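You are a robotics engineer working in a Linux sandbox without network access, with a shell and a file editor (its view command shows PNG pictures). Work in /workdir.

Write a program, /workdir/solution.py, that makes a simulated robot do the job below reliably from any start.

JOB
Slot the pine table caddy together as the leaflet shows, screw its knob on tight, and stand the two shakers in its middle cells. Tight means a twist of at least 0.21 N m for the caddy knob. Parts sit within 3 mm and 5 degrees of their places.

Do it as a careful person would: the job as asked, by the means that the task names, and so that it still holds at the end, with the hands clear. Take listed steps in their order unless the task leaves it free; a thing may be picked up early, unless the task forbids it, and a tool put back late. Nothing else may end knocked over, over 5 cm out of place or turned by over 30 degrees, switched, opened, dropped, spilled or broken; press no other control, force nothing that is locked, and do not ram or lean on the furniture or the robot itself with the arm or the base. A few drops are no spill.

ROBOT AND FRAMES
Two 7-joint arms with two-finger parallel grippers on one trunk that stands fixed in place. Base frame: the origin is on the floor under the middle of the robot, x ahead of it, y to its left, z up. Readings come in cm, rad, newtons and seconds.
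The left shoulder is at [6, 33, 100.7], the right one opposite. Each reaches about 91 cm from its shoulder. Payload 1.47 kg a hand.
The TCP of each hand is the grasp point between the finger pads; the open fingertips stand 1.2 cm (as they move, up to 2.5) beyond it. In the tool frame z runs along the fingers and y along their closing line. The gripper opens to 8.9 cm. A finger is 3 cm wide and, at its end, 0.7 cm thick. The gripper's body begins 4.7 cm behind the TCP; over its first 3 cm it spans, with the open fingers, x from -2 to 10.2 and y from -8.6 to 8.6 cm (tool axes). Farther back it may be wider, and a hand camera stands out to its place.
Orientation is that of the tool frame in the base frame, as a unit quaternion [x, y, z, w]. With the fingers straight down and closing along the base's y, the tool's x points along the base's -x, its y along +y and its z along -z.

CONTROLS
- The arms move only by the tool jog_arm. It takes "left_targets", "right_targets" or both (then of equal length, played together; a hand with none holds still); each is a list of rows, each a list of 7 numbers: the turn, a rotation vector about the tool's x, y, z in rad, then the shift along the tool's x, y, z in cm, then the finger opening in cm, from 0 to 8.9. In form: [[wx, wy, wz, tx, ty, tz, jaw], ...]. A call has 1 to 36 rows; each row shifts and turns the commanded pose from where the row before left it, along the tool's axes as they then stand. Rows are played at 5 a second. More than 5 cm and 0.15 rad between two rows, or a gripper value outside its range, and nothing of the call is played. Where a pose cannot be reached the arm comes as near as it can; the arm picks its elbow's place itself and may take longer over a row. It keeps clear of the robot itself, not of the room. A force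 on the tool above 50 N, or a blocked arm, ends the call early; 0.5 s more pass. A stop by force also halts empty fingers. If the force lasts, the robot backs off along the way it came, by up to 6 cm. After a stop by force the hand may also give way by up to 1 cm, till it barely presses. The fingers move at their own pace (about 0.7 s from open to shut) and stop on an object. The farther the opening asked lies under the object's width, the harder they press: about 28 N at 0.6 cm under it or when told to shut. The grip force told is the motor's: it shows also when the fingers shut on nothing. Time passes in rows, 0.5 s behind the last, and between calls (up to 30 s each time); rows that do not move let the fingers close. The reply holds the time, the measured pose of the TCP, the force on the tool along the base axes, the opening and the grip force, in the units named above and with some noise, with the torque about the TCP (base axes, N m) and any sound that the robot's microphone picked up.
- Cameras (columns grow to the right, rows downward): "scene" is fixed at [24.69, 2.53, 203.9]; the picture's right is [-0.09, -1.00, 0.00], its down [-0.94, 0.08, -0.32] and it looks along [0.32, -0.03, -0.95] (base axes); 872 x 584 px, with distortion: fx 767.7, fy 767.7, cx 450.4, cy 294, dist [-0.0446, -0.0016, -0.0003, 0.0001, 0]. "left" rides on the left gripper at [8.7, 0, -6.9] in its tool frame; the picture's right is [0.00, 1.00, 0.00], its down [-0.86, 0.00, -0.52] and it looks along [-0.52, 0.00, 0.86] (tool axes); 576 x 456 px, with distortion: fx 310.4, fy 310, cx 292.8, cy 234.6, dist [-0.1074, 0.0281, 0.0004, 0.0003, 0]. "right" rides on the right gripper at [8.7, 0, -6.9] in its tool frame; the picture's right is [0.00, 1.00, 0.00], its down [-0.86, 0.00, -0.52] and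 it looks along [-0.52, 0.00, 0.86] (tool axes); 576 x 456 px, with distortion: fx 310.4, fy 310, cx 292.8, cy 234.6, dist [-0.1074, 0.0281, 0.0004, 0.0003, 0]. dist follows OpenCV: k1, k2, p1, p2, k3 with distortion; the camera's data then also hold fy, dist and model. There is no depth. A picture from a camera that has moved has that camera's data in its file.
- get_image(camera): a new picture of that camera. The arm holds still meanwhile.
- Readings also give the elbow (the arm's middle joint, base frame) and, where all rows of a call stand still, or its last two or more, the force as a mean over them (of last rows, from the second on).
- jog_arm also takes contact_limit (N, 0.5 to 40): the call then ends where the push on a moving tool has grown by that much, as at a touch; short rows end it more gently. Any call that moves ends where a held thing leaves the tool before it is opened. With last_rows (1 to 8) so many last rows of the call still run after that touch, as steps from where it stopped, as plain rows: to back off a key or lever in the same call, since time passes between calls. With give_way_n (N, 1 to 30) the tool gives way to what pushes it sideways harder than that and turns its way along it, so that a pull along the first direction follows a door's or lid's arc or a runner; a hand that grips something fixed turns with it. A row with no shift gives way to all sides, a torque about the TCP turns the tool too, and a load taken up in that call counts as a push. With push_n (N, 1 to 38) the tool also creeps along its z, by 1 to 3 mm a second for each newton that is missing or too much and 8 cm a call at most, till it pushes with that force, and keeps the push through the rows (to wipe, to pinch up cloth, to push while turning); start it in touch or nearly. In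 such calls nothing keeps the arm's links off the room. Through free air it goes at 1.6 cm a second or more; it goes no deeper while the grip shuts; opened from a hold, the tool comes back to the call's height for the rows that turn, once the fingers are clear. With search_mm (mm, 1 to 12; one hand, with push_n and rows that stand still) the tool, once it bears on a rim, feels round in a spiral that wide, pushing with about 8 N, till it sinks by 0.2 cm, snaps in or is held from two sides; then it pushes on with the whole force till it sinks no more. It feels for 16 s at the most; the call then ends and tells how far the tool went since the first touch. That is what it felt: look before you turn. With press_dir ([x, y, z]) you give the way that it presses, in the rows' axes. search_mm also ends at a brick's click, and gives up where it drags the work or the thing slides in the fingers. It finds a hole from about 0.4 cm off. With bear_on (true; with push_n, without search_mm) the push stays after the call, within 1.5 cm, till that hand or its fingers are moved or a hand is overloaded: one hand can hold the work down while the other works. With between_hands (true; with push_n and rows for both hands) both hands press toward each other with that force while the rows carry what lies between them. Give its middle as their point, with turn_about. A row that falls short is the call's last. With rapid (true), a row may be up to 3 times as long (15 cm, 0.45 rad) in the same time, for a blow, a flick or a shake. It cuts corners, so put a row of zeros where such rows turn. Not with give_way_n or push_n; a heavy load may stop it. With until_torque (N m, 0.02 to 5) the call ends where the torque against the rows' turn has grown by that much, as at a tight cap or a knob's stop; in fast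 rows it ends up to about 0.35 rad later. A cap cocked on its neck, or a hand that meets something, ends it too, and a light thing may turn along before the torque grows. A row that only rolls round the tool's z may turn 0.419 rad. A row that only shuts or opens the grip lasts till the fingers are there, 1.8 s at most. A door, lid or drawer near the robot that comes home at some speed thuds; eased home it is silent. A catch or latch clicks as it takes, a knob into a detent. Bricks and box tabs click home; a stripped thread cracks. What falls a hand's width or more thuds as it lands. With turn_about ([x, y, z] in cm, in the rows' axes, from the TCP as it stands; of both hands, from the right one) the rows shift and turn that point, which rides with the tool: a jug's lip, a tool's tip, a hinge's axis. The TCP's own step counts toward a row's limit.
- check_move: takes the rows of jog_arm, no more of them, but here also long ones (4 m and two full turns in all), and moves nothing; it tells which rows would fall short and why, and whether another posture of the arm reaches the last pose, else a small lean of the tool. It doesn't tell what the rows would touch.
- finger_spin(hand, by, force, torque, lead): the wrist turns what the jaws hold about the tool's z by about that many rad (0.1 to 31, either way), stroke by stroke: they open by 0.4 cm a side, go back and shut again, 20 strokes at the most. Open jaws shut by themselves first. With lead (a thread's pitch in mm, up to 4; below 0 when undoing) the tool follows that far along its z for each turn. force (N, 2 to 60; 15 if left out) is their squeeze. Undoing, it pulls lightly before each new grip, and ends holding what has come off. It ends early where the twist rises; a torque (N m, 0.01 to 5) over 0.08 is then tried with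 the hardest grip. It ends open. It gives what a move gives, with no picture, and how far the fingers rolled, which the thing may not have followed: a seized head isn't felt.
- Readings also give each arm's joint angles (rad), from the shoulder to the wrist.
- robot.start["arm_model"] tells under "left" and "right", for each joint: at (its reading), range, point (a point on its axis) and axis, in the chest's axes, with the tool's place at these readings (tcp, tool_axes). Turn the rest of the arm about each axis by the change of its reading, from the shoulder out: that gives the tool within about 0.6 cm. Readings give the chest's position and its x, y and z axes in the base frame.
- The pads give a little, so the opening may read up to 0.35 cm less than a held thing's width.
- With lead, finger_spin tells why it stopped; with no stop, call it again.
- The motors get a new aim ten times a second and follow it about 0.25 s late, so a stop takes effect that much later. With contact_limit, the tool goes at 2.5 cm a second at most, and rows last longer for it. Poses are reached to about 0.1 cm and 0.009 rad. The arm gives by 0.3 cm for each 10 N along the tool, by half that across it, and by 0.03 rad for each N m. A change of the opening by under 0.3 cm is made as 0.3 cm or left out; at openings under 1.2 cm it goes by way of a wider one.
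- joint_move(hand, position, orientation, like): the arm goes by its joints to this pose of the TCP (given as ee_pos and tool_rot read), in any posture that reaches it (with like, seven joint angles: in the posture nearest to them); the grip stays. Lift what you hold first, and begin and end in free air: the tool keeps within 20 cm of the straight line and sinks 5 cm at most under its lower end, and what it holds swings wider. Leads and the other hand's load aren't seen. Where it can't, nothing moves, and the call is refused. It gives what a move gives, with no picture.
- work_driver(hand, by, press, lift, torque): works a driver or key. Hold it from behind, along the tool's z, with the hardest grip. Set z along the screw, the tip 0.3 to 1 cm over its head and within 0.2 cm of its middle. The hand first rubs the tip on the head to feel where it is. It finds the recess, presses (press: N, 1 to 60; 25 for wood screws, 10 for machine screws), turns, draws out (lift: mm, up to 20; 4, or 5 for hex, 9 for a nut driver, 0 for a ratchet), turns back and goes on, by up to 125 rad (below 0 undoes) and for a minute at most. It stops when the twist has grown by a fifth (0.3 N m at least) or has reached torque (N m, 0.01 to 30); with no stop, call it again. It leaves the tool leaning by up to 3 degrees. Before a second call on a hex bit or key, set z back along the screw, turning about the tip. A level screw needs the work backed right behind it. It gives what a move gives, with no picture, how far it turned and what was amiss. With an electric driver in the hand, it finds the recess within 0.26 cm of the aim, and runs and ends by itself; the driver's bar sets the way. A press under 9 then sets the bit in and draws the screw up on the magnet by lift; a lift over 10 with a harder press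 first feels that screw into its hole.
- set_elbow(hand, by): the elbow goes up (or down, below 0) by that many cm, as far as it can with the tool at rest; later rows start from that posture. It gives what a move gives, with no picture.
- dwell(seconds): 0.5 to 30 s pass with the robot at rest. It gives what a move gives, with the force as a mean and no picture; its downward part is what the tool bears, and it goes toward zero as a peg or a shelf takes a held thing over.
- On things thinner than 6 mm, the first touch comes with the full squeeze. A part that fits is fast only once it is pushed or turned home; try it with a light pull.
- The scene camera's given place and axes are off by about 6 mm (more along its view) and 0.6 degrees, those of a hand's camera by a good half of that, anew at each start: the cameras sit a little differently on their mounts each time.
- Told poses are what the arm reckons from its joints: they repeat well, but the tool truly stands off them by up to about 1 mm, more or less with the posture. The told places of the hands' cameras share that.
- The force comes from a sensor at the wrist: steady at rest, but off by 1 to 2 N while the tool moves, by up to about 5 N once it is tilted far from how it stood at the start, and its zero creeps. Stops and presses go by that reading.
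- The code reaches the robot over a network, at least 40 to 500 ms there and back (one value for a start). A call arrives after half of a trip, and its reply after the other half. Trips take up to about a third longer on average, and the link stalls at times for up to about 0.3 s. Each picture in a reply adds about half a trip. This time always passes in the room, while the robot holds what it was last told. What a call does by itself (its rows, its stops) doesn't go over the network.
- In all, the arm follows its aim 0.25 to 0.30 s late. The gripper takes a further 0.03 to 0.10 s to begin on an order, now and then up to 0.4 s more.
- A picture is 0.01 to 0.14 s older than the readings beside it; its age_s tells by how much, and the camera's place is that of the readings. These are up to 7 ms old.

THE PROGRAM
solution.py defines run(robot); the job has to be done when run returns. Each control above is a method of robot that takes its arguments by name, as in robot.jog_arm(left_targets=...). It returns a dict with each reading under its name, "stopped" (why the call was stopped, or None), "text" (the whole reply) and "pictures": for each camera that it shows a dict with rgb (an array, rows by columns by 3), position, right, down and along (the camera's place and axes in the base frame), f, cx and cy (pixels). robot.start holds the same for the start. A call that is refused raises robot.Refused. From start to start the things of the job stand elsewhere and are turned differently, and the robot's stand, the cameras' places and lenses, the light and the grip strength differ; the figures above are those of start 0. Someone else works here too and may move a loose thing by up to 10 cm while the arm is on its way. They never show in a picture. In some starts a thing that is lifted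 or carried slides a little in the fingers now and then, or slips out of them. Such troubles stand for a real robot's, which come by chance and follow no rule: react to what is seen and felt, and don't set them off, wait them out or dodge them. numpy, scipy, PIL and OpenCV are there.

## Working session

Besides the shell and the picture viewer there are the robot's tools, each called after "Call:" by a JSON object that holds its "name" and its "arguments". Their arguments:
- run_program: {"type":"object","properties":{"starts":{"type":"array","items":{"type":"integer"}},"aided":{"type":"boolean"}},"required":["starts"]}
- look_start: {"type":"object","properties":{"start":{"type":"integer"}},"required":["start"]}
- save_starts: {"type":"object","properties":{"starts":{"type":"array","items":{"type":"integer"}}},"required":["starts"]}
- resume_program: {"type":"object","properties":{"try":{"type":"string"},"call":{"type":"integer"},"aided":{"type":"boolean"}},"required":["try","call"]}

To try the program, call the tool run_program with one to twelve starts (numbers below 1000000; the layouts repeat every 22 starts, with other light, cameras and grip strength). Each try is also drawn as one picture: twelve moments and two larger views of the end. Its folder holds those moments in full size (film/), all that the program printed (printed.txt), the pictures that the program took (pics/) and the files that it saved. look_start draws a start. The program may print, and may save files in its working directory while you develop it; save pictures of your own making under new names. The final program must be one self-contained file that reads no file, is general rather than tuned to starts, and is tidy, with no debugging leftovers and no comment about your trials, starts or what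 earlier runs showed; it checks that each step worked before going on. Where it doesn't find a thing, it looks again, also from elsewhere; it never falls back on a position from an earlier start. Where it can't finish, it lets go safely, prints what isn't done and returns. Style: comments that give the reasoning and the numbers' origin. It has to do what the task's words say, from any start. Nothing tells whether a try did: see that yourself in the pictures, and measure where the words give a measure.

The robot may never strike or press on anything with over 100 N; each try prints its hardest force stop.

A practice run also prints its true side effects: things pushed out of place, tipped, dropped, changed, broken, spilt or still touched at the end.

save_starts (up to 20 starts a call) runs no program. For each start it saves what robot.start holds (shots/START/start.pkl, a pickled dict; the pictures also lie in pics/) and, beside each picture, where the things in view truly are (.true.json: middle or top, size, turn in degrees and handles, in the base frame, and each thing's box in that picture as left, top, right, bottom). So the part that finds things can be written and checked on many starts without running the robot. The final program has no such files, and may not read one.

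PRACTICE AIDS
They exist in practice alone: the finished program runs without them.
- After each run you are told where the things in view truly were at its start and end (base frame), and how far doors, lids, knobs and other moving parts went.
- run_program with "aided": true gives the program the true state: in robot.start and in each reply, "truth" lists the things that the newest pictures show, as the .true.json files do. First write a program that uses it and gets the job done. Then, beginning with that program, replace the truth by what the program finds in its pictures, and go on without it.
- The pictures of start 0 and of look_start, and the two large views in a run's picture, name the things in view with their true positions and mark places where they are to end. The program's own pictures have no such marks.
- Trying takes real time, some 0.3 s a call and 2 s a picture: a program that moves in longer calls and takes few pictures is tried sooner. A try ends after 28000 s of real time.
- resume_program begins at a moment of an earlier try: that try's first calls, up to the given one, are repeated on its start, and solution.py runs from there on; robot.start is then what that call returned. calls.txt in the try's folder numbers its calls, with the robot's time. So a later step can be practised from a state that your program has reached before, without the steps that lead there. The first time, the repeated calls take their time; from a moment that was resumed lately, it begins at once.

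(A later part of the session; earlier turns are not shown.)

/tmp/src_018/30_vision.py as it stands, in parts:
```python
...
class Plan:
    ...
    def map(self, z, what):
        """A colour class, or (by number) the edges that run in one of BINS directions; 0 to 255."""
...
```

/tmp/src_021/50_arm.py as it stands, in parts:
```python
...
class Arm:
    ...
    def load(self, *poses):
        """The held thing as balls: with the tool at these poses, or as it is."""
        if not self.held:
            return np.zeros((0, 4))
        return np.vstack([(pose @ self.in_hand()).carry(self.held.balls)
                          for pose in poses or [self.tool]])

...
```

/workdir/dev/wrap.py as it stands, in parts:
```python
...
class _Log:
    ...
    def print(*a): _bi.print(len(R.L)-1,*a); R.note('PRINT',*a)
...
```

Call:
{"name": "run_program", "arguments": {"starts": [90,91,92,93,94,95,96,97,98,99,100,101]}}

```text
start 90: the program ran to its end; ended at 955 s after 500 calls; force stops 0; side effects: none; picture: runs/021_start90/film.png
truly, at the start (base frame, cm): caddy floor middle [64.4, 13.8, 79.7], turned 172.0 degrees; side rail middle [69.8, 33.7, 78.0], turned -1.0 degrees; side rail middle [69.7, 27.7, 78.0], turned -1.0 degrees; cross board middle [74.8, -9.8, 78.2], turned -1.0 degrees; cross board middle [74.8, -15.0, 78.2], turned -1.0 degrees; cross board middle [74.7, -20.2, 78.2], turned -1.0 degrees; cross board middle [74.6, -25.4, 78.2], turned -1.0 degrees; middle rail middle [69.9, 39.7, 78.8], turned -1.0 degrees; salt shaker middle [61.0, -0.8, 79.5], turned -84.0 degrees; pepper shaker middle [61.0, -14.0, 79.5], turned -178.0 degrees; caddy knob middle [52.6, -4.3, 75.5], turned 147.0 degrees
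truly, at the end (base frame, cm): caddy floor middle [62.4, 8.3, 79.7], turned 89.0 degrees; side rail middle [55.6, 8.4, 77.9], turned -91.0 degrees; side rail middle [69.2, 8.1, 77.9], turned -91.0 degrees; cross board middle [62.6, 18.5, 79.1], turned -1.0 degrees; cross board middle [62.4, 11.7, 79.1], turned -1.0 degrees; cross board middle [62.3, 4.9, 79.1], turned -1.0 degrees; cross board middle [62.2, -1.9, 79.1], turned 179.0 degrees; middle rail middle [62.4, 8.2, 79.7], turned -91.0 degrees; salt shaker middle [65.9, 8.2, 80.9], turned -53.0 degrees; pepper shaker middle [58.7, 3.4, 83.4], turned 174.0 degrees; caddy knob middle [62.4, 8.3, 86.9], turned -97.0 degrees; long board rack middle [69.8, 33.7, 75.7], turned -91.0 degrees
0 INJECT [7, 12]
130 slot in side rail 1: the side rail stops 0.5 cm above its place
261 slot in cross board 4: the cross board slipped out of the fingers
464 stand shaker 2 in its cell: the shaker slipped out of the fingers
487 stand shaker 2 in its cell: there is no way to put the shaker aside
490 stand shaker 2 in its cell: there is no way to put the shaker aside
492 stand shaker 2 in its cell: there is no way to put the shaker aside
494 stand shaker 2 in its cell: there is no way to put the shaker aside
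496 stand shaker 2 in its cell: there is no way to put the shaker aside
498 stand shaker 2 in its cell: there is no way to put the shaker aside
500 Not done: stand shaker 2 in its cell
time 954.8 calls 501

start 91: the program ran to its end; ended at 931 s after 419 calls; force stops 0; side effects: none; picture: runs/021_start91/film.png
truly, at the start (base frame, cm): caddy floor middle [74.1, -0.4, 79.7], turned -90.0 degrees; side rail middle [69.1, 25.6, 78.0], turned 0.0 degrees; side rail middle [69.1, 19.6, 78.0], turned 0.0 degrees; cross board middle [74.6, -17.8, 78.2], turned 0.0 degrees; cross board middle [74.6, -23.0, 78.2], turned 0.0 degrees; cross board middle [74.6, -28.2, 78.2], turned 0.0 degrees; cross board middle [74.6, -33.4, 78.2], turned 0.0 degrees; middle rail middle [69.1, 31.6, 78.8], turned 0.0 degrees; salt shaker middle [60.1, -12.6, 79.5], turned 130.0 degrees; pepper shaker middle [56.0, -35.5, 79.5], turned 107.0 degrees; caddy knob middle [57.7, -27.0, 76.1], turned -4.0 degrees; green cutting board middle [69.1, -0.4, 74.1], turned -90.0 degrees; long board rack middle [69.1, 25.6, 75.7], turned -90.0 degrees; short board rack middle [74.6, -25.6, 75.7], turned -90.0 degrees
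truly, at the end (base frame, cm): caddy floor middle [61.7, 4.1, 79.7], turned -90.0 degrees; side rail middle [54.9, 4.1, 77.9], turned -90.0 degrees; side rail middle [68.5, 4.1, 77.9], turned -90.0 degrees; cross board middle [61.7, 14.3, 79.1], turned 0.0 degrees; cross board middle [61.7, 7.5, 79.1], turned 0.0 degrees; cross board middle [61.6, 0.7, 79.1], turned 0.0 degrees; cross board middle [61.6, -6.1, 79.1], turned 0.0 degrees; middle rail middle [61.6, 4.1, 79.7], turned -90.0 degrees; salt shaker middle [65.2, 4.1, 80.9], turned 162.0 degrees; pepper shaker middle [58.1, 4.2, 80.9], turned 138.0 degrees; caddy knob middle [61.7, 4.1, 86.9], turned -96.0 degrees; long board rack middle [69.1, 25.5, 75.7], turned -90.0 degrees; short board rack middle [74.6, -25.8, 75.7], turned -89.0 degrees
0 INJECT [4, 12]
110 slot in cross board 1: the cross board slipped out of the fingers
364 stand shaker 2 in its cell: the shaker slipped out of the fingers
419 The caddy is done.
time 931.0 calls 420

start 92: the program ran to its end; ended at 885 s after 426 calls; force stops 0; side effects: none; picture: runs/021_start92/film.png
truly, at the start (base frame, cm): caddy floor middle [72.8, 7.3, 79.7], turned -90.0 degrees; side rail middle [67.7, 33.2, 78.0], turned 0.0 degrees; side rail middle [67.7, 27.2, 78.0], turned 0.0 degrees; cross board middle [73.3, -10.1, 78.2], turned 0.0 degrees; cross board middle [73.3, -15.3, 78.2], turned 0.0 degrees; cross board middle [73.3, -20.5, 78.2], turned 0.0 degrees; cross board middle [73.3, -25.7, 78.2], turned 0.0 degrees; middle rail middle [67.7, 39.2, 78.8], turned 0.0 degrees; salt shaker middle [58.7, -3.4, 79.5], turned 159.0 degrees; pepper shaker middle [58.9, -26.8, 79.5], turned -164.0 degrees; caddy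 knob middle [55.9, 11.9, 76.1], turned 155.0 degrees; short board rack middle [73.3, -17.9, 75.7], turned -90.0 degrees
truly, at the end (base frame, cm): caddy floor middle [60.4, 8.2, 79.7], turned -91.0 degrees; side rail middle [53.6, 8.3, 77.9], turned -91.0 degrees; side rail middle [67.2, 8.2, 77.9], turned -91.0 degrees; cross board middle [60.5, 18.5, 79.1], turned -1.0 degrees; cross board middle [60.4, 11.7, 79.1], turned -1.0 degrees; cross board middle [60.3, 4.9, 79.1], turned -1.0 degrees; cross board middle [60.3, -1.9, 79.1], turned -1.0 degrees; middle rail middle [60.4, 8.3, 79.7], turned -91.0 degrees; salt shaker middle [63.8, 8.2, 80.9], turned -146.0 degrees; pepper shaker middle [56.9, 8.3, 80.9], turned 165.0 degrees; caddy knob middle [60.4, 8.2, 86.9], turned -58.0 degrees; long board rack middle [67.7, 33.3, 75.7], turned -90.0 degrees
0 INJECT [5, 9]
155 slot in cross board 2: the cross board slipped out of the fingers
267 put the knob on the post: the knob slipped out of the fingers
426 The caddy is done.
time 884.9 calls 427

start 93: the program ran to its end; ended at 862 s after 424 calls; force stops 0; side effects: none; picture: runs/021_start93/film.png
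truly, at the start (base frame, cm): caddy floor middle [75.2, 17.7, 79.7], turned -8.0 degrees; side rail middle [68.9, 38.8, 78.0], turned -1.0 degrees; side rail middle [68.8, 32.8, 78.0], turned -1.0 degrees; cross board middle [73.5, -4.7, 78.2], turned -1.0 degrees; cross board middle [73.4, -9.9, 78.2], turned -1.0 degrees; cross board middle [73.3, -15.1, 78.2], turned -1.0 degrees; cross board middle [73.2, -20.3, 78.2], turned -1.0 degrees; middle rail middle [69.0, 44.8, 78.8], turned -1.0 degrees; salt shaker middle [70.4, 3.3, 79.5], turned -150.0 degrees; pepper shaker middle [55.1, -0.9, 79.5], turned 167.0 degrees; caddy knob middle [51.9, -30.1, 74.9], turned -42.0 degrees
truly, at the end (base frame, cm): caddy floor middle [61.1, 11.0, 79.7], turned -92.0 degrees; side rail middle [54.4, 11.2, 77.9], turned -92.0 degrees; side rail middle [68.0, 10.8, 77.9], turned -92.0 degrees; cross board middle [61.5, 21.2, 79.1], turned -2.0 degrees; cross board middle [61.3, 14.4, 79.1], turned -2.0 degrees; cross board middle [61.1, 7.6, 79.1], turned -2.0 degrees; cross board middle [60.8, 0.8, 79.1], turned -1.0 degrees; middle rail middle [61.2, 11.0, 79.7], turned -92.0 degrees; salt shaker middle [64.6, 10.9, 80.9], turned -147.0 degrees; pepper shaker middle [57.6, 11.1, 80.9], turned -120.0 degrees; caddy knob middle [61.1, 11.0, 86.9], turned -112.0 degrees; long board rack middle [68.9, 38.8, 75.7], turned -91.0 degrees
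0 INJECT [6]
170 slot in cross board 3: the cross board slipped out of the fingers
424 The caddy is done.
time 862.2 calls 425

start 94: the program ran to its end; ended at 942 s after 470 calls; force stops 0; side effects: none; picture: runs/021_start94/film.png
truly, at the start (base frame, cm): caddy floor middle [70.5, 6.8, 79.7], turned -9.0 degrees; side rail middle [69.0, 35.0, 78.0], turned 0.0 degrees; side rail middle [69.0, 29.0, 78.0], turned 0.0 degrees; cross board middle [74.5, -8.4, 78.2], turned 0.0 degrees; cross board middle [74.5, -13.6, 78.2], turned 0.0 degrees; cross board middle [74.5, -18.8, 78.2], turned 0.0 degrees; cross board middle [74.5, -24.0, 78.2], turned 0.0 degrees; middle rail middle [69.0, 41.0, 78.8], turned 0.0 degrees; salt shaker middle [59.0, -11.0, 79.5], turned -90.0 degrees; pepper shaker middle [66.4, -30.2, 78.3], turned 167.0 degrees; caddy knob middle [52.3, 1.9, 75.5], turned -178.0 degrees; green cutting board middle [69.0, 9.0, 74.1], turned -90.0 degrees; long board rack middle [69.0, 35.0, 75.7], turned -90.0 degrees
truly, at the end (base frame, cm): caddy floor middle [61.1, 8.7, 79.7], turned -90.0 degrees; side rail middle [54.3, 8.6, 77.9], turned -90.0 degrees; side rail middle [67.9, 8.7, 77.9], turned -90.0 degrees; cross board middle [61.0, 18.9, 79.1], turned 0.0 degrees; cross board middle [61.1, 12.1, 79.1], turned 0.0 degrees; cross board middle [61.1, 5.3, 79.1], turned 0.0 degrees; cross board middle [61.2, -1.5, 79.1], turned 1.0 degrees; middle rail middle [61.1, 8.7, 79.7], turned -89.0 degrees; salt shaker middle [64.6, 8.6, 80.9], turned -35.0 degrees; pepper shaker middle [57.6, 8.5, 80.9], turned 145.0 degrees; caddy knob middle [61.1, 8.7, 86.9], turned 178.0 degrees; long board rack middle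 [69.0, 35.0, 75.7], turned -90.0 degrees
0 INJECT [2, 9]
61 slot in side rail 1: the side rail slipped out of the fingers
244 put the knob on the post: the knob slipped out of the fingers
401 stand shaker 1 in its cell: the shaker doesn't sit in its place
470 The caddy is done.
time 942.4 calls 471

start 95: the program ran to its end; ended at 724 s after 351 calls; force stops 0; side effects: none; picture: runs/021_start95/film.png
truly, at the start (base frame, cm): caddy floor middle [71.7, 13.5, 79.7], turned -2.0 degrees; side rail middle [69.8, 35.3, 78.0], turned 0.0 degrees; side rail middle [69.8, 29.3, 78.0], turned 0.0 degrees; cross board middle [75.5, -8.0, 78.2], turned 0.0 degrees; cross board middle [75.6, -13.2, 78.2], turned 0.0 degrees; cross board middle [75.6, -18.4, 78.2], turned 0.0 degrees; cross board middle [75.6, -23.6, 78.2], turned 0.0 degrees; middle rail middle [69.8, 41.3, 78.8], turned 0.0 degrees; salt shaker middle [59.2, -5.8, 79.5], turned -11.0 degrees; pepper shaker middle [62.4, -18.9, 79.5], turned 83.0 degrees; caddy knob middle [62.3, -24.9, 76.1], turned -60.0 degrees
truly, at the end (base frame, cm): caddy floor middle [62.8, 11.2, 79.7], turned -90.0 degrees; side rail middle [56.0, 11.2, 77.9], turned -90.0 degrees; side rail middle [69.6, 11.2, 77.9], turned -90.0 degrees; cross board middle [62.9, 21.4, 79.1], turned 0.0 degrees; cross board middle [62.9, 14.6, 79.1], turned 0.0 degrees; cross board middle [62.8, 7.8, 79.1], turned 0.0 degrees; cross board middle [62.8, 1.0, 79.1], turned 0.0 degrees; middle rail middle [62.9, 11.2, 79.7], turned -90.0 degrees; salt shaker middle [66.3, 11.2, 80.9], turned 41.0 degrees; pepper shaker middle [59.3, 11.2, 80.9], turned 161.0 degrees; caddy knob middle [62.8, 11.2, 86.9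], turned -96.0 degrees; long board rack middle [69.8, 35.3, 75.7], turned -90.0 degrees
0 INJECT []
351 The caddy is done.
time 724.0 calls 352

start 96: the program ran to its end; ended at 764 s after 408 calls; force stops 0; side effects: none; picture: runs/021_start96/film.png
truly, at the start (base frame, cm): caddy floor middle [74.2, -0.1, 79.7], turned -91.0 degrees; side rail middle [69.7, 26.0, 78.0], turned -1.0 degrees; side rail middle [69.6, 20.0, 78.0], turned -1.0 degrees; cross board middle [74.4, -17.5, 78.2], turned -1.0 degrees; cross board middle [74.3, -22.7, 78.2], turned -1.0 degrees; cross board middle [74.2, -27.9, 78.2], turned -1.0 degrees; cross board middle [74.1, -33.1, 78.2], turned -1.0 degrees; middle rail middle [69.8, 32.0, 78.8], turned -1.0 degrees; salt shaker middle [58.8, -19.8, 79.5], turned -91.0 degrees; pepper shaker middle [61.7, -40.7, 78.3], turned -105.0 degrees; caddy knob middle [54.0, -6.5, 76.1], turned 84.0 degrees
truly, at the end (base frame, cm): caddy floor middle [61.8, 4.7, 79.7], turned -92.0 degrees; side rail middle [55.0, 4.8, 77.9], turned -92.0 degrees; side rail middle [68.6, 4.5, 77.9], turned -92.0 degrees; cross board middle [62.1, 14.9, 79.1], turned -1.0 degrees; cross board middle [62.0, 8.1, 79.1], turned -2.0 degrees; cross board middle [61.8, 1.3, 79.1], turned -2.0 degrees; cross board middle [61.6, -5.5, 79.1], turned -1.0 degrees; middle rail middle [61.8, 4.6, 79.7], turned -92.0 degrees; salt shaker middle [65.5, 4.6, 80.9], turned -92.0 degrees; pepper shaker middle [58.3, 4.8, 80.9], turned -125.0 degrees; caddy knob middle [61.8, 4.7, 86.9], turned 163.0 degrees; long board rack middle [69.7, 25.9, 75.7], turned -91.0 degrees; short board rack middle [74.2, -25.5, 75.7], turned -91.0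 degrees
0 INJECT [7]
197 slot in cross board 4: the cross board slipped out of the fingers
252 put the knob on the post: the knob slipped out of the fingers
408 The caddy is done.
time 764.2 calls 409

start 97: the program ran to its end; ended at 659 s after 294 calls; force stops 0; side effects: none; picture: runs/021_start97/film.png
truly, at the start (base frame, cm): caddy floor middle [74.2, 12.8, 79.7], turned -90.0 degrees; side rail middle [69.3, 38.8, 78.0], turned 0.0 degrees; side rail middle [69.3, 32.8, 78.0], turned 0.0 degrees; cross board middle [74.6, -4.7, 78.2], turned 0.0 degrees; cross board middle [74.6, -9.9, 78.2], turned 0.0 degrees; cross board middle [74.5, -15.1, 78.2], turned 0.0 degrees; cross board middle [74.5, -20.3, 78.2], turned 0.0 degrees; middle rail middle [69.3, 44.8, 78.8], turned 0.0 degrees; salt shaker middle [59.2, 10.2, 79.5], turned 98.0 degrees; pepper shaker middle [53.6, -6.4, 79.5], turned 98.0 degrees; caddy knob middle [58.2, 26.0, 76.1], turned 17.0 degrees
truly, at the end (base frame, cm): caddy floor middle [61.8, 10.8, 79.7], turned -90.0 degrees; side rail middle [55.0, 10.9, 77.9], turned -90.0 degrees; side rail middle [68.6, 10.7, 77.9], turned -90.0 degrees; cross board middle [61.9, 21.1, 79.1], turned -1.0 degrees; cross board middle [61.9, 14.3, 79.1], turned -1.0 degrees; cross board middle [61.8, 7.5, 79.1], turned -1.0 degrees; cross board middle [61.8, 0.7, 79.1], turned -1.0 degrees; middle rail middle [61.9, 10.9, 79.7], turned -90.0 degrees; salt shaker middle [64.8, 53.3, 78.3], turned 141.0 degrees; pepper shaker middle [58.5, -11.2, 79.5], turned 98.0 degrees; caddy knob middle [59.3, -3.3, 76.1], turned -73.0 degrees; long board rack middle [69.3, 38.8, 75.7], turned -90.0 degrees
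0 INJECT [5, 9]
144 slot in cross board 2: the cross board slipped out of the fingers
253 put the knob on the post: the knob slipped out of the fingers
282 put the knob on the post: there is no way to put the knob aside
284 put the knob on the post: there is no way to put the knob aside
286 put the knob on the post: there is no way to put the knob aside
288 put the knob on the post: there is no way to put the knob aside
290 put the knob on the post: there is no way to put the knob aside
292 put the knob on the post: there is no way to put the knob aside
294 Not done: put the knob on the post; screw the knob tight; stand shaker 1 in its cell; stand shaker 2 in its cell
time 659.1 calls 295

start 98: the program ran to its end; ended at 840 s after 450 calls; force stops 0; side effects: none; picture: runs/021_start98/film.png
truly, at the start (base frame, cm): caddy floor middle [74.1, 14.4, 79.7], turned -92.0 degrees; side rail middle [69.8, 40.5, 78.0], turned -2.0 degrees; side rail middle [69.7, 34.5, 78.0], turned -2.0 degrees; cross board middle [74.1, -3.0, 78.2], turned -2.0 degrees; cross board middle [74.0, -8.2, 78.2], turned -2.0 degrees; cross board middle [73.9, -13.4, 78.2], turned -2.0 degrees; cross board middle [73.7, -18.6, 78.2], turned -2.0 degrees; middle rail middle [70.0, 46.5, 78.8], turned -2.0 degrees; salt shaker middle [60.7, -1.7, 79.5], turned 11.0 degrees; pepper shaker middle [57.9, -10.2, 79.5], turned 121.0 degrees; caddy knob middle [55.6, 17.7, 76.1], turned 120.0 degrees
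truly, at the end (base frame, cm): caddy floor middle [61.6, 12.2, 79.7], turned -92.0 degrees; side rail middle [54.8, 12.4, 77.9], turned -92.0 degrees; side rail middle [68.4, 12.0, 77.9], turned -92.0 degrees; cross board middle [61.9, 22.4, 79.1], turned -2.0 degrees; cross board middle [61.7, 15.6, 79.1], turned -1.0 degrees; cross board middle [61.5, 8.8, 79.1], turned -2.0 degrees; cross board middle [61.4, 2.0, 79.1], turned -2.0 degrees; middle rail middle [61.6, 12.2, 79.7], turned -92.0 degrees; salt shaker middle [65.1, 12.1, 80.9], turned 65.0 degrees; pepper shaker middle [57.9, 12.3, 80.9], turned -178.0 degrees; caddy knob middle [61.6, 12.2, 86.9], turned -104.0 degrees; long board rack middle [69.8, 40.5, 75.7], turned -92.0 degrees
0 INJECT [4]
134 slot in cross board 1: the cross board slipped out of the fingers
261 put the knob on the post: the right hand didn't arrive: it fell short
264 put the knob on the post: the right hand didn't arrive: it fell short
381 stand shaker 1 in its cell: the shaker doesn't sit in its place
441 stand shaker 2 in its cell: the shaker doesn't sit in its place
450 The caddy is done.
time 840.2 calls 451

start 99: the program ran to its end; ended at 708 s after 379 calls; force stops 0; side effects: none; picture: runs/021_start99/film.png
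truly, at the start (base frame, cm): caddy floor middle [68.3, 11.6, 79.7], turned 177.0 degrees; side rail middle [69.2, 32.4, 78.0], turned 0.0 degrees; side rail middle [69.2, 26.4, 78.0], turned 0.0 degrees; cross board middle [74.9, -11.0, 78.2], turned 0.0 degrees; cross board middle [75.0, -16.2, 78.2], turned 0.0 degrees; cross board middle [75.0, -21.4, 78.2], turned 0.0 degrees; cross board middle [75.0, -26.6, 78.2], turned 0.0 degrees; middle rail middle [69.2, 38.4, 78.8], turned 0.0 degrees; salt shaker middle [62.2, -7.5, 79.5], turned -170.0 degrees; pepper shaker middle [63.9, -32.4, 78.3], turned 50.0 degrees; caddy knob middle [56.6, -29.9, 75.5], turned -119.0 degrees; green cutting board middle [69.4, 6.4, 74.1], turned -90.0 degrees; long board rack middle [69.2, 32.4, 75.7], turned -90.0 degrees
truly, at the end (base frame, cm): caddy floor middle [62.3, 9.5, 79.7], turned 90.0 degrees; side rail middle [55.5, 9.4, 77.9], turned -90.0 degrees; side rail middle [69.1, 9.6, 77.9], turned -90.0 degrees; cross board middle [62.3, 19.7, 79.1], turned 0.0 degrees; cross board middle [62.3, 12.9, 79.1], turned 0.0 degrees; cross board middle [62.4, 6.1, 79.1], turned 0.0 degrees; cross board middle [62.4, -0.7, 79.1], turned 1.0 degrees; middle rail middle [62.4, 9.5, 79.7], turned -90.0 degrees; salt shaker middle [65.8, 9.6, 80.9], turned -122.0 degrees; pepper shaker middle [58.8, 9.5, 80.9], turned 29.0 degrees; caddy knob middle [62.3, 9.5, 86.9], turned -92.0 degrees; long board rack middle [69.2, 32.3, 75.7], turned -90.0 degrees
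0 INJECT [9]
25 lay the caddy floor ready: the caddy floor has been moved
209 put the knob on the post: the knob slipped out of the fingers
379 The caddy is done.
time 708.1 calls 380

start 100: the program ran to its end; ended at 767 s after 401 calls; force stops 0; side effects: none; picture: runs/021_start100/film.png
truly, at the start (base frame, cm): caddy floor middle [74.0, 9.0, 79.7], turned -90.0 degrees; side rail middle [69.0, 35.0, 78.0], turned 0.0 degrees; side rail middle [69.0, 29.0, 78.0], turned 0.0 degrees; cross board middle [74.5, -8.4, 78.2], turned 0.0 degrees; cross board middle [74.5, -13.6, 78.2], turned 0.0 degrees; cross board middle [74.5, -18.8, 78.2], turned 0.0 degrees; cross board middle [74.5, -24.0, 78.2], turned 0.0 degrees; middle rail middle [69.0, 41.0, 78.8], turned 0.0 degrees; salt shaker middle [59.7, -1.4, 79.5], turned -142.0 degrees; pepper shaker middle [65.7, -30.5, 78.3], turned -33.0 degrees; caddy knob middle [56.3, -23.6, 76.1], turned 118.0 degrees; short board rack middle [74.5, -16.2, 75.7], turned -90.0 degrees
truly, at the end (base frame, cm): caddy floor middle [61.6, 8.6, 79.7], turned -91.0 degrees; side rail middle [54.9, 8.6, 77.9], turned -90.0 degrees; side rail middle [68.5, 8.5, 77.9], turned -90.0 degrees; cross board middle [61.7, 18.8, 79.1], turned 0.0 degrees; cross board middle [61.6, 12.0, 79.1], turned 0.0 degrees; cross board middle [61.6, 5.2, 79.1], turned 0.0 degrees; cross board middle [61.6, -1.6, 79.1], turned 0.0 degrees; middle rail middle [61.7, 8.6, 79.7], turned -90.0 degrees; salt shaker middle [65.2, 8.5, 80.9], turned -86.0 degrees; pepper shaker middle [58.1, 8.5, 80.9], turned -58.0 degrees; caddy knob middle [61.6, 8.6, 86.9], turned -117.0 degrees; long board rack middle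 [69.0, 35.0, 75.7], turned -90.0 degrees
0 INJECT [9]
216 put the knob on the post: the knob slipped out of the fingers
234 put the knob on the post: the knob slipped out of the fingers
401 The caddy is done.
time 766.9 calls 402

start 101: the program ran to its end; ended at 1033 s after 514 calls; force stops 0; side effects: none; picture: runs/021_start101/film.png
truly, at the start (base frame, cm): caddy floor middle [73.4, 9.3, 79.7], turned -91.0 degrees; side rail middle [68.9, 35.4, 78.0], turned -1.0 degrees; side rail middle [68.8, 29.4, 78.0], turned -1.0 degrees; cross board middle [73.5, -8.1, 78.2], turned -1.0 degrees; cross board middle [73.4, -13.3, 78.2], turned -1.0 degrees; cross board middle [73.3, -18.5, 78.2], turned -1.0 degrees; cross board middle [73.2, -23.7, 78.2], turned -1.0 degrees; middle rail middle [69.1, 41.4, 78.8], turned -1.0 degrees; salt shaker middle [58.0, 5.4, 79.5], turned 166.0 degrees; pepper shaker middle [57.7, -24.9, 79.5], turned 37.0 degrees; caddy knob middle [54.9, -3.8, 76.1], turned 107.0 degrees; short board rack middle [73.4, -15.9, 75.7], turned -91.0 degrees
truly, at the end (base frame, cm): caddy floor middle [61.2, 7.9, 79.7], turned -91.0 degrees; side rail middle [54.4, 8.1, 77.9], turned -91.0 degrees; side rail middle [68.0, 7.8, 77.9], turned -91.0 degrees; cross board middle [61.4, 18.1, 79.1], turned -1.0 degrees; cross board middle [61.2, 11.3, 79.1], turned -1.0 degrees; cross board middle [61.1, 4.5, 79.1], turned -1.0 degrees; cross board middle [60.9, -2.3, 79.1], turned -1.0 degrees; middle rail middle [61.2, 7.9, 79.7], turned -91.0 degrees; salt shaker middle [64.7, 7.8, 80.9], turned 108.0 degrees; pepper shaker middle [57.7, 7.9, 80.9], turned 55.0 degrees; caddy knob middle [61.2, 7.9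, 86.9], turned -93.0 degrees; long board rack middle [68.9, 35.4, 75.7], turned -91.0 degrees
0 INJECT [7]
64 lay the caddy floor ready: the left hand didn't arrive: it fell short
67 lay the caddy floor ready: the left hand didn't arrive: it fell short
79 lay the caddy floor ready: the left hand didn't arrive: it fell short
82 lay the caddy floor ready: the left hand didn't arrive: it fell short
129 slot in side rail 2: the side rail slipped out of the fingers
245 slot in cross board 4: the cross board slipped out of the fingers
417 stand shaker 1 in its cell: the shaker doesn't sit in its place
453 stand shaker 1 in its cell: the shaker doesn't sit in its place
514 The caddy is done.
time 1033.3 calls 515
```

```bash
cd /workdir; grep -h END /tmp/mock/b_*.txt | wc -l;  grep -h -E '!!|Trace|FAILED' /tmp/mock/b_*.txt | head; cat dev/tr.sh; cat dev/show.py; dev/tr.sh 021_start101 40 90
```

```text
20
   !! call 278 ARMS 0.4735059265291288
#!/bin/bash
# dev/tr.sh RUN from to [q]
awk -v a=$2 -v b=$3 '$1>=a && $1<=b' /workdir/runs/$1*/trace.txt | sed -E 's/>_play2//; s/>go>move//; s/>move / /; s/ [a-z_>]*>([a-z_]+>[a-z_]+>[a-z_]+)( |$)/ \1 /; s/ jog//; s/STOP stopped in row [0-9]+ \([a-z ]+\): the f.*/STOPF/; s/\{.contact_limit.: ([0-9]+)\}/c\1/; s/ Tz [-0-9.]+//; s/([0-9]\.[0-9])[0-9]/\1/g; s/ F [-0-9. ]+ q/ q/' | { [ -n "$4" ] && cat || sed -E 's/ q [-0-9. ]+/ /'; } | cut -c1-150
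"""python dev/show.py RUN n n n ... [sc=..] -> /tmp/a.png (next picture at or after each call)"""
exec(open('/workdir/dev/replay.py').read())
import cv2, numpy as np
ims=[]; sc=1
for a in sys.argv[1:]:
    if a.startswith('sc='): sc=float(a[3:]); continue
    if '_' in a: R=Rep(a,9999); continue
    n=int(a)
    while R.L[n][0]!='get_image': n+=1
    c=R.L[n][1]['camera']; im=R.un(R.L[n][2])['pictures'][c]['rgb'].copy(); cv2.putText(im,f'{n}{c[0]}',(5,25),0,1,(255,0,0),2); ims.append(im)
mont(ims,min(3,len(ims)),sc=sc)
40 t106 pic r take>look>look 
41 t108 r set_down>take>close_on  p 55.6 -6.3 82.4 g 5.4 
42 t111 r set_down>take>close_on c6 p 55.6 -6.3 78.3 g 5.4 
43 t112 r take>close_on>set_jaw  p 55.6 -6.3 78.3 g 3.0 
44 t114 r make_room>set_down>take  p 55.7 -6.3 80.8 g 3.0 
45 t119 r make_room>set_down>travel  p 59.8 -15.9 81.0 g 3.0 
46 t120 r make_room>set_down>travel  p 60.0 -15.9 80.2 g 3.0 
47 t120 pic r set_down>look>look 
48 t121 r place_floor>make_room>set_down  p 60.0 -15.8 79.8 g 3.0 
49 t123 r make_room>set_down>feel c4 p 60.1 -15.8 78.3 g 3.0 STOPF
50 t125 r make_room>set_down>release  p 60.1 -15.8 82.6 g 5.4 
51 t127 r set_down>release>set_jaw  p 60.1 -15.8 82.6 g 8.8 
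52 t127 pic r set_down>look>look 
53 t131 r take>withdraw>travel  p 50.0 -49.0 100.7 g 8.8 
54 t135 l set_down>take>travel  p 73.0 9.3 89.4 g 8.8 
55 t135 pic l take>look>look 
56 t137 l set_down>take>close_on  p 73.2 9.2 89.5 g 2.8 
57 t141 l set_down>take>close_on c6 p 73.2 9.2 82.0 g 2.8 
58 t143 l take>close_on>set_jaw  p 73.2 9.2 82.0 g 0.5 
59 t144 l place_floor>set_down>take  p 73.2 9.2 84.5 g 0.5 
60 t147 l place_floor>set_down>travel  p 60.9 8.0 87.5 g 0.5 
61 t148 l place_floor>set_down>travel  p 60.9 8.0 85.8 g 0.5 
62 t148 pic l set_down>look>look 
63 t150 l _attempt>place_floor>set_down  p 61.0 7.9 84.5 g 0.5 
64 t151 l _attempt>place_floor>set_down  p 61.0 7.9 84.5 g 0.5 
64 t151 PRINT lay the caddy floor ready: the left hand didn't arrive: it fell short
65 t151 pic l _attempt>regroup>look
66 t151 pic r _attempt>regroup>look
67 t155 l overview>withdraw>travel  p 73.1 9.5 91.9 g 0.5 
67 t155 PRINT lay the caddy floor ready: the left hand didn't arrive: it fell short
68 t155 pic l _attempt>regroup>look
69 t155 pic r _attempt>regroup>look
70 t157 l overview>withdraw>travel  p 73.2 9.2 94.0 g 0.5 
71 t171 r overview>travel>swing_over  p 50.0 -49.0 106.2 g 8.8 
72 t173 joi r travel>swing_over>swing_to  p 55.0 -12.4 107.3 g 8.8 
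73 t174 r take_stock>overview>travel  p 55.0 -12.5 107.3 g 8.8 
74 t174 pic r take_stock>overview>look 
75 t178 l place_floor>set_down>travel  p 60.9 8.1 86.7 g 0.5 
76 t179 l place_floor>set_down>travel  p 60.9 8.0 85.8 g 0.5 
77 t179 pic l set_down>look>look 
78 t181 l _attempt>place_floor>set_down  p 61.2 7.9 84.5 g 0.5 
79 t182 l _attempt>place_floor>set_down  p 61.3 7.8 84.1 g 0.5 
79 t182 PRINT lay the caddy floor ready: the left hand didn't arrive: it fell short
80 t182 pic l _attempt>regroup>look
81 t182 pic r _attempt>regroup>look
82 t186 l overview>withdraw>travel  p 73.0 9.5 92.9 g 0.5 
82 t186 PRINT lay the caddy floor ready: the left hand didn't arrive: it fell short
83 t186 pic l _attempt>regroup>look
84 t186 pic r _attempt>regroup>look
85 t188 l overview>withdraw>travel  p 73.2 9.2 96.3 g 0.5 
86 t197 r take_stock>overview>travel  p 55.3 2.5 107.3 g 8.8 
87 t197 pic r take_stock>overview>look 
88 t199 r take_stock>overview>travel  p 54.9 -12.4 107.4 g 8.8 
89 t199 pic r take_stock>overview>look 
90 t204 l place_floor>set_down>travel  p 61.0 7.9 88.8 g 0.5 
```

```bash
cd /workdir; dev/tr.sh 021_start98 250 270 q; dev/tr.sh 021_start97 250 286
```

```text
250 t477 pic l sight_caddy>look>look 
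251 t477 pic r sight_caddy>look>look 
252 t479 l place_board>fit_in>line_up  p 61.6 12.2 91.9 g 1.3 q 0.6 0.4 -0.4 1.6 0.4 1.1 -1.5 
253 t486 l fit_in>lower>feel c5 p 61.6 12.2 82.7 g 1.3 q 0.6 0.5 -0.4 1.7 0.5 0.9 -1.6 
254 t488 l place_board>fit_in>release  p 61.7 12.2 87.9 g 3.7 q 0.6 0.5 -0.4 1.6 0.4 1.0 -1.5 
255 t489 l fit_in>release>set_jaw  p 61.7 12.2 87.8 g 8.8 q 0.6 0.5 -0.4 1.6 0.4 1.0 -1.5 
256 t489 pic l sight_caddy>look>look 
257 t489 pic r sight_caddy>look>look 
257 t489 == slot in the middle rail True
258 t496 l take>withdraw>travel  p 49.9 49.0 100.8 g 8.8 q 0.4 -0.2 -0.7 2.2 -0.2 0.9 0.2 
259 t499 r fit_in>take>travel  p 62.1 -4.9 101.8 g 8.8 q 0.4 0.7 -0.0 0.8 0.2 1.7 0.5 
260 t501 r fit_in>take>travel  p 62.3 -4.4 83.6 g 8.9 q 0.4 0.9 -0.0 0.9 0.2 1.5 0.5 
261 t502 r fit_in>take>travel  p 62.3 -4.4 83.6 g 8.9 q 0.4 0.9 -0.0 0.9 0.2 1.5 0.5 
261 t502 PRINT put the knob on the post: the right hand didn't arrive: it fell short
262 t504 l take_stock>overview>travel  p 56.8 33.7 107.3 g 8.8 q 0.5 -0.3 -0.5 2.2 -0.2 0.6 0.1 
263 t504 pic l take_stock>overview>look 
264 t508 r take_stock>overview>travel  p 55.6 -6.7 105.4 g 8.8 q 0.7 -0.0 -0.1 1.9 -0.4 0.8 0.8 
264 t508 PRINT put the knob on the post: the right hand didn't arrive: it fell short
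265 t510 l take_stock>overview>travel  p 56.7 33.7 107.3 g 8.8 q 0.5 -0.3 -0.5 2.2 -0.2 0.6 0.2 
266 t510 pic l take_stock>overview>look 
267 t511 r take_stock>overview>travel  p 55.7 -7.2 107.3 g 8.8 q 0.7 -0.0 -0.1 1.9 -0.4 0.8 0.7 
268 t511 pic r take_stock>overview>look 
269 t516 l take>withdraw>travel  p 50.0 49.0 100.7 g 8.8 q 0.4 -0.2 -0.7 2.2 -0.2 0.8 0.1 
270 t518 r fit_in>take>travel  p 61.4 -5.4 107.3 g 8.8 q 0.3 0.6 -0.1 0.8 0.4 1.7 0.2 
250 t558 r bring>fit_in>take  p 62.5 -9.6 80.7 g 3.0 
251 t561 r bring>fit_in>travel  p 62.5 -6.1 86.3 g 4.2 
252 t562 dwe r bring>fit_in>travel  p 62.5 -6.1 86.4 g 4.2 
253 t564 r bring>fit_in>travel  p 62.5 -6.1 86.4 g 0.0 
253 t564 PRINT put the knob on the post: the knob slipped out of the fingers
254 t567 r _attempt>regroup>let_go_of_all  p 62.5 -6.1 91.9 g 1.4 
255 t569 r regroup>let_go_of_all>set_jaw  p 62.5 -6.1 91.9 g 8.8 
256 t571 l take_stock>overview>travel  p 56.3 31.7 107.5 g 8.8 
257 t571 pic l take_stock>overview>look 
258 t574 r take_stock>overview>travel  p 56.0 -9.3 107.4 g 8.8 
259 t574 pic r take_stock>overview>look 
260 t578 r locate>overview>travel  p 46.3 -6.5 97.5 g 8.8 
261 t578 pic r locate>overview>look 
262 t580 r locate>overview>travel  p 59.3 -6.6 97.4 g 8.8 
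263 t580 pic r locate>overview>look 
264 t590 l take>withdraw>travel  p 50.0 49.0 100.7 g 8.8 
265 t592 r set_down>take>travel  p 53.5 -6.2 89.8 g 8.8 
266 t592 pic r take>look>look 
267 t594 r set_down>take>close_on  p 53.7 -6.4 89.9 g 5.8 
268 t598 r set_down>take>close_on c6 p 53.5 -6.3 84.9 g 5.8 
269 t600 r take>close_on>set_jaw  p 53.6 -6.3 84.9 g 3.4 
270 t601 r make_room>set_down>take  p 53.6 -6.3 87.4 g 3.4 
271 t605 r make_room>set_down>travel  p 58.4 -11.2 88.8 g 3.4 
272 t606 r make_room>set_down>travel  p 58.4 -11.3 86.8 g 3.4 
273 t606 pic r set_down>look>look 
274 t608 r bring>make_room>set_down  p 58.4 -11.2 86.6 g 3.4 
275 t610 r make_room>set_down>feel c4 p 58.5 -11.1 84.9 g 3.4 STOPF
276 t613 r make_room>set_down>release  p 58.5 -11.1 90.0 g 5.9 
277 t615 r set_down>release>set_jaw  p 58.5 -11.1 89.9 g 8.8 
278 t615 pic r set_down>look>look 
279 t618 l take_stock>overview>travel  p 56.3 31.6 107.4 g 8.8 
280 t618 pic l take_stock>overview>look 
281 t621 r take_stock>overview>travel  p 56.1 -9.2 107.5 g 8.8 
282 t621 pic r take_stock>overview>look 
282 t621 PRINT put the knob on the post: there is no way to put the knob aside
283 t621 pic l take_stock>overview>look 
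284 t621 pic r take_stock>overview>look 
284 t621 PRINT put the knob on the post: there is no way to put the knob aside
285 t621 pic l take_stock>overview>look 
286 t621 pic r take_stock>overview>look 
286 t621 PRINT put the knob on the post: there is no way to put the knob aside
```

```bash
cd /workdir; cat > /tmp/t.py <<'E'
import pickle,sys,numpy as np
np.set_printoptions(precision=3,suppress=True,linewidth=170)
L=pickle.load(open(f'runs/{sys.argv[1]}/log.pkl','rb'))
for n in map(int,sys.argv[2:]):
    name,k,r=L[n]; print('---',n,name,{a:(b if 'targets' not in a else len(b)) for a,b in k.items()})
    for a,b in k.items():
        if 'targets' in a: print(np.array(b)[-6:]); print('sum',np.array(b)[:,:6].sum(0))
    print(r['text'][:900] if not isinstance(r,str) else r)
E
python /tmp/t.py 021_start98 260 261 264; python /tmp/t.py 021_start101 61 63 64 67
```

```text
--- 260 jog_arm {'right_targets': 8}
[[-0.025 -0.034  0.009  1.004  0.211  3.549  8.9  ]
 [-0.025 -0.034  0.009  1.126  0.113  3.516  8.9  ]
 [-0.004 -0.005  0.001  1.246  0.014  3.477  8.9  ]
 [ 0.     0.     0.     0.632  0.     1.736  8.9  ]
 [ 0.     0.     0.     0.316  0.     0.868  8.9  ]
 [ 0.     0.     0.     0.     0.     0.     8.9  ]]
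sum [-0.101 -0.141  0.037  5.493  0.84  18.415]
time: 501.2
left_ee_pos: [49.93, 49.02, 100.79]
left_tool_rot: [0.977, 0.171, 0.126, -0.022]
left_wrist_force: [-0.2, 0.0, 0.3]
left_torque: [-0.02, -0.02, -0.02]
left_finger_gap: 8.87
left_gripper_force: 0.1
left_joint angles: [0.443, -0.293, -0.731, 2.222, -0.269, 0.895, 0.197]
left_elbow: [3.31, 38.21, 129.89]
right_ee_pos: [62.37, -4.49, 83.65]
right_tool_rot: [0.98, -0.094, -0.17, -0.033]
right_wrist_force: [-0.2, 3.0, 14.6]
right_torque: [0.61, 0.08, -0.01]
right_finger_gap: 8.99
right_gripper_force: 1.4
right_joint angles: [0.408, 0.984, -0.047, 0.913, 0.25, 1.527, 0.522]
right_elbow: [31.2, -22.39, 112.49]
right joints allow a turn about the tool's z of: [2.618, -3.84]
chest position: [-0.03, 0.03, 100.71]
chest axes: [[1.0, 0.0, 0.0003], [0.0, 1.0, -0.0001], [-0.0003, 0.0001, 1.0]]
--- 261 jog_arm {'right_targets': 2}
[[-0.03  -0.002  0.015  0.269  0.539  1.079  8.9  ]
 [ 0.     0.     0.     0.     0.     0.     8.9  ]]
sum [-0.03  -0.002  0.015  0.269  0.539  1.079]
time: 502.2
left_ee_pos: [49.91, 49.02, 100.8]
left_tool_rot: [0.977, 0.171, 0.126, -0.022]
left_wrist_force: [-0.3, 0.1, 0.0]
left_torque: [-0.02, -0.04, -0.02]
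left_finger_gap: 8.87
left_gripper_force: 0.1
left_joint angles: [0.443, -0.293, -0.73, 2.222, -0.269, 0.895, 0.197]
left_elbow: [3.31, 38.21, 129.89]
right_ee_pos: [62.37, -4.49, 83.63]
right_tool_rot: [0.981, -0.095, -0.167, -0.031]
right_wrist_force: [-0.5, 5.8, 26.8]
right_torque: [1.25, 0.14, -0.04]
right_finger_gap: 8.99
right_gripper_force: 1.0
right_joint angles: [0.41, 0.979, -0.047, 0.922, 0.248, 1.518, 0.525]
right_elbow: [31.11, -22.32, 112.71]
right joints allow a turn about the tool's z of: [2.618, -3.84]
chest position: [-0.05, 0.03, 100.71]
chest axes: [[1.0, 0.0, 0.0006], [0.0, 1.0, -0.0001], [-0.0006, 0.0001, 1.0]]
--- 264 jog_arm {'right_targets': 17}
[[-0.001  0.126 -0.029 -0.925  0.493 -0.07   8.9  ]
 [ 0.003  0.126 -0.028 -0.922  0.466 -0.186  8.9  ]
 [ 0.006  0.126 -0.027 -0.904  0.44  -0.303  8.9  ]
 [ 0.004  0.063 -0.013 -0.435  0.207 -0.209  8.9  ]
 [ 0.002  0.032 -0.006 -0.212  0.1   -0.118  8.9  ]
 [ 0.     0.     0.     0.     0.     0.     8.9  ]]
sum [ -0.012   0.873  -0.218 -12.91    1.667 -23.423]
time: 508.5
left_ee_pos: [56.9, 33.72, 107.28]
left_tool_rot: [0.963, 0.002, 0.268, -0.001]
left_wrist_force: [0.2, 0.4, 0.1]
left_torque: [-0.06, 0.04, -0.04]
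left_finger_gap: 8.87
left_gripper_force: 0.1
left_joint angles: [0.565, -0.325, -0.531, 2.231, -0.283, 0.661, 0.194]
left_elbow: [3.22, 37.9, 129.9]
right_ee_pos: [55.62, -6.74, 105.41]
right_tool_rot: [0.967, 0.004, 0.255, 0.028]
right_wrist_force: [0.1, 0.6, -0.8]
right_torque: [-0.06, -0.04, -0.03]
right_finger_gap: 8.87
right_gripper_force: 0.1
right_joint angles: [0.77, -0.014, -0.182, 1.963, -0.447, 0.829, 0.822]
right_elbow: [10.08, -30.4, 130.12]
right joints allow a turn about the tool's z of: [2.094, -3.84]
chest position: [-0.0, 0.02, 100.71]
chest axes: [[1.0, 0.0, 0.0], [0.0, 1.0, 0.0], [0.0, 0.0, 1.0]]
--- 61 jog_arm {'left_targets': 2}
[[ 0.    -0.     0.001 -0.318 -0.022  1.662  0.   ]
 [ 0.     0.     0.     0.     0.     0.     0.   ]]
sum [ 0.    -0.     0.001 -0.318 -0.022  1.662]
time: 148.4
left_ee_pos: [60.94, 8.02, 85.86]
left_tool_rot: [0.987, -0.134, 0.085, 0.015]
left_wrist_force: [-0.2, -0.4, -2.2]
left_torque: [0.06, -0.02, 0.01]
left_finger_gap: 0.57
left_gripper_force: 27.4
left_joint angles: [0.19, 0.461, 0.271, 1.815, -0.213, 0.717, 0.304]
left_elbow: [23.0, 28.3, 124.71]
right_ee_pos: [50.05, -49.03, 100.67]
right_tool_rot: [0.977, -0.17, 0.126, 0.022]
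right_wrist_force: [-0.2, 0.2, 0.0]
right_torque: [-0.04, -0.02, -0.02]
right_finger_gap: 8.88
right_gripper_force: 0.1
right_joint angles: [-0.838, -0.236, 0.456, 2.227, 0.147, 0.874, -0.117]
right_elbow: [6.2, -29.8, 130.3]
left joints allow a turn about the tool's z of: [3.84, -3.491]
chest position: [0.01, 0.0, 100.69]
chest axes: [[1.0, 0.0, -0.0001], [0.0, 1.0, 0.0], [0.0001, 0.0, 1.0]]
--- 63 jog_arm {'left_targets': 4}
[[-0.002 -0.002 -0.009 -0.145 -0.033  0.788  0.   ]
 [-0.002 -0.002 -0.009 -0.143 -0.035  0.788  0.   ]
 [-0.001 -0.001 -0.005 -0.071 -0.019  0.394  0.   ]
 [ 0.     0.     0.     0.     0.     0.     0.   ]]
sum [-0.005 -0.006 -0.023 -0.359 -0.087  1.97 ]
time: 150.2
left_ee_pos: [61.09, 7.95, 84.58]
left_tool_rot: [0.989, -0.122, 0.088, 0.016]
left_wrist_force: [-1.2, 1.0, 7.3]
left_torque: [0.02, -0.01, -0.02]
left_finger_gap: 0.57
left_gripper_force: 27.0
left_joint angles: [0.202, 0.483, 0.257, 1.824, -0.222, 0.681, 0.337]
left_elbow: [23.53, 28.12, 124.3]
right_ee_pos: [50.03, -49.02, 100.68]
right_tool_rot: [0.977, -0.17, 0.126, 0.022]
right_wrist_force: [-0.2, 0.4, -0.2]
right_torque: [-0.06, -0.03, -0.03]
right_finger_gap: 8.88
right_gripper_force: 0.0
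right_joint angles: [-0.838, -0.236, 0.456, 2.227, 0.147, 0.874, -0.117]
right_elbow: [6.2, -29.8, 130.3]
left joints allow a turn about the tool's z of: [3.84, -3.491]
chest position: [-0.0, 0.0, 100.69]
chest axes: [[1.0, 0.0, 0.0002], [0.0, 1.0, 0.0], [-0.0002, 0.0, 1.0]]
--- 64 jog_arm {'left_targets': 2}
[[-0.005 -0.012  0.001 -0.306 -0.107  0.678  0.   ]
 [ 0.     0.     0.     0.     0.     0.     0.   ]]
sum [-0.005 -0.012  0.001 -0.306 -0.107  0.678]
time: 151.2
left_ee_pos: [61.09, 7.95, 84.58]
left_tool_rot: [0.988, -0.122, 0.087, 0.018]
left_wrist_force: [-3.3, 1.1, 15.9]
left_torque: [0.15, -0.03, -0.02]
left_finger_gap: 0.57
left_gripper_force: 27.7
left_joint angles: [0.199, 0.485, 0.258, 1.822, -0.218, 0.681, 0.332]
left_elbow: [23.53, 28.12, 124.3]
right_ee_pos: [50.0, -49.03, 100.69]
right_tool_rot: [0.977, -0.17, 0.126, 0.022]
right_wrist_force: [-0.2, 0.2, -0.2]
right_torque: [-0.04, -0.03, -0.02]
right_finger_gap: 8.88
right_gripper_force: 0.1
right_joint angles: [-0.838, -0.236, 0.456, 2.227, 0.147, 0.874, -0.117]
right_elbow: [6.2, -29.8, 130.3]
left joints allow a turn about the tool's z of: [3.84, -3.491]
chest position: [-0.03, 0.0, 100.69]
chest axes: [[1.0, 0.0, 0.0004], [0.0, 1.0, 0.0], [-0.0004, 0.0, 1.0]]
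--- 67 jog_arm {'left_targets': 12}
[[ 0.    -0.001  0.003  1.765 -0.533 -1.657  0.   ]
 [ 0.    -0.001  0.003  1.619 -0.464 -1.933  0.   ]
 [ 0.    -0.001  0.003  1.617 -0.469 -1.933  0.   ]
 [ 0.    -0.     0.002  1.015 -0.366 -0.309  0.   ]
 [ 0.    -0.     0.001  0.588 -0.235  0.101  0.   ]
 [ 0.     0.     0.     0.     0.     0.     0.   ]]
sum [ 0.003 -0.005  0.024 12.879 -4.25  -7.01 ]
time: 155.0
left_ee_pos: [73.15, 9.51, 91.91]
left_tool_rot: [0.988, -0.131, 0.078, 0.016]
left_wrist_force: [0.1, -0.1, -2.5]
left_torque: [0.03, 0.03, 0.0]
left_finger_gap: 0.57
left_gripper_force: 26.6
left_joint angles: [0.185, 0.815, 0.269, 1.054, -0.218, 1.136, 0.168]
left_elbow: [30.08, 27.1, 117.1]
right_ee_pos: [50.04, -49.03, 100.67]
right_tool_rot: [0.977, -0.17, 0.126, 0.022]
right_wrist_force: [-0.2, 0.3, -0.3]
right_torque: [-0.06, -0.02, -0.03]
right_finger_gap: 8.88
right_gripper_force: 0.1
right_joint angles: [-0.838, -0.236, 0.456, 2.227, 0.147, 0.874, -0.117]
right_elbow: [6.2, -29.8, 130.3]
left joints allow a turn about the tool's z of: [3.491, -3.142]
chest position: [0.02, 0.0, 100.69]
chest axes: [[1.0, 0.0, -0.0001], [0.0, 1.0, 0.0], [0.0001, 0.0, 1.0]]
```

```bash
cd /workdir; python dev/show.py 021_start101 55 62 65 66 74 87 sc=0.8; cp /tmp/a.png /tmp/a1.png; python dev/show.py 021_start98 256 257 263 266 268 271 sc=0.8; cp /tmp/a.png /tmp/a2.png; dev/tr.sh 021_start101 20 40; dev/tr.sh 021_start101 90 105
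```

```text
20 t47 pic r _attempt>survey>look
21 t50 r _attempt>survey>travel  p 70.2 -5.5 91.2 g 8.8 
22 t50 pic r _attempt>survey>look
22 t50 == find the parts True
23 t68 r take>withdraw>travel  p 49.8 -49.0 100.5 g 8.8 
24 t72 l set_down>take>travel  p 58.1 5.3 89.8 g 8.8 
25 t72 pic l take>look>look 
26 t74 l set_down>take>close_on  p 58.1 5.2 89.8 g 5.8 
27 t77 l set_down>take>close_on c6 p 58.0 5.3 84.8 g 5.8 
28 t78 l take>close_on>set_jaw  p 58.0 5.2 84.8 g 3.4 
29 t80 l make_room>set_down>take  p 58.0 5.2 87.4 g 3.4 
30 t86 l make_room>set_down>travel  p 64.5 49.9 88.7 g 3.4 
31 t88 l make_room>set_down>travel  p 64.6 49.9 85.4 g 3.4 
32 t88 pic l set_down>look>look 
33 t89 l place_floor>make_room>set_down  p 64.6 50.0 85.2 g 3.4 
34 t91 l make_room>set_down>feel c4 p 64.6 49.9 83.6 g 3.4 STOPF
35 t94 l make_room>set_down>release  p 64.6 49.9 88.7 g 5.8 
36 t95 l set_down>release>set_jaw  p 64.6 49.9 88.7 g 8.8 
37 t95 pic l set_down>look>look 
38 t102 l take>withdraw>travel  p 50.0 49.0 100.6 g 8.8 
39 t106 r set_down>take>travel  p 55.5 -6.1 82.4 g 8.8 
40 t106 pic r take>look>look 
90 t204 l place_floor>set_down>travel  p 61.0 7.9 88.8 g 0.5 
91 t205 l place_floor>set_down>travel  p 61.1 8.0 87.9 g 0.5 
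92 t205 pic l set_down>look>look 
93 t207 l _attempt>place_floor>set_down  p 60.9 8.0 85.7 g 0.5 
94 t209 l place_floor>set_down>feel c4 p 60.9 7.9 84.1 g 0.5 STOPF
95 t211 l place_floor>set_down>release  p 61.0 8.0 89.5 g 3.0 
96 t213 l set_down>release>set_jaw  p 60.9 7.9 89.5 g 8.8 
97 t213 pic l set_down>look>look 
97 t213 == lay the caddy floor ready True
98 t216 r take>withdraw>travel  p 49.9 -48.9 100.6 g 8.8 
99 t219 l fit_in>take>travel  p 68.6 29.3 85.4 g 8.8 
100 t219 pic l take>look>look 
101 t221 l fit_in>take>close_on  p 68.8 29.2 85.4 g 3.1 
102 t224 l fit_in>take>close_on c6 p 68.7 29.2 80.2 g 3.1 
103 t225 l take>close_on>set_jaw  p 68.7 29.2 80.2 g 0.8 
104 t227 l place_board>fit_in>take  p 68.7 29.2 82.7 g 0.8 
105 t233 l place_board>fit_in>travel  p 67.6 7.7 86.7 g 0.8 
```

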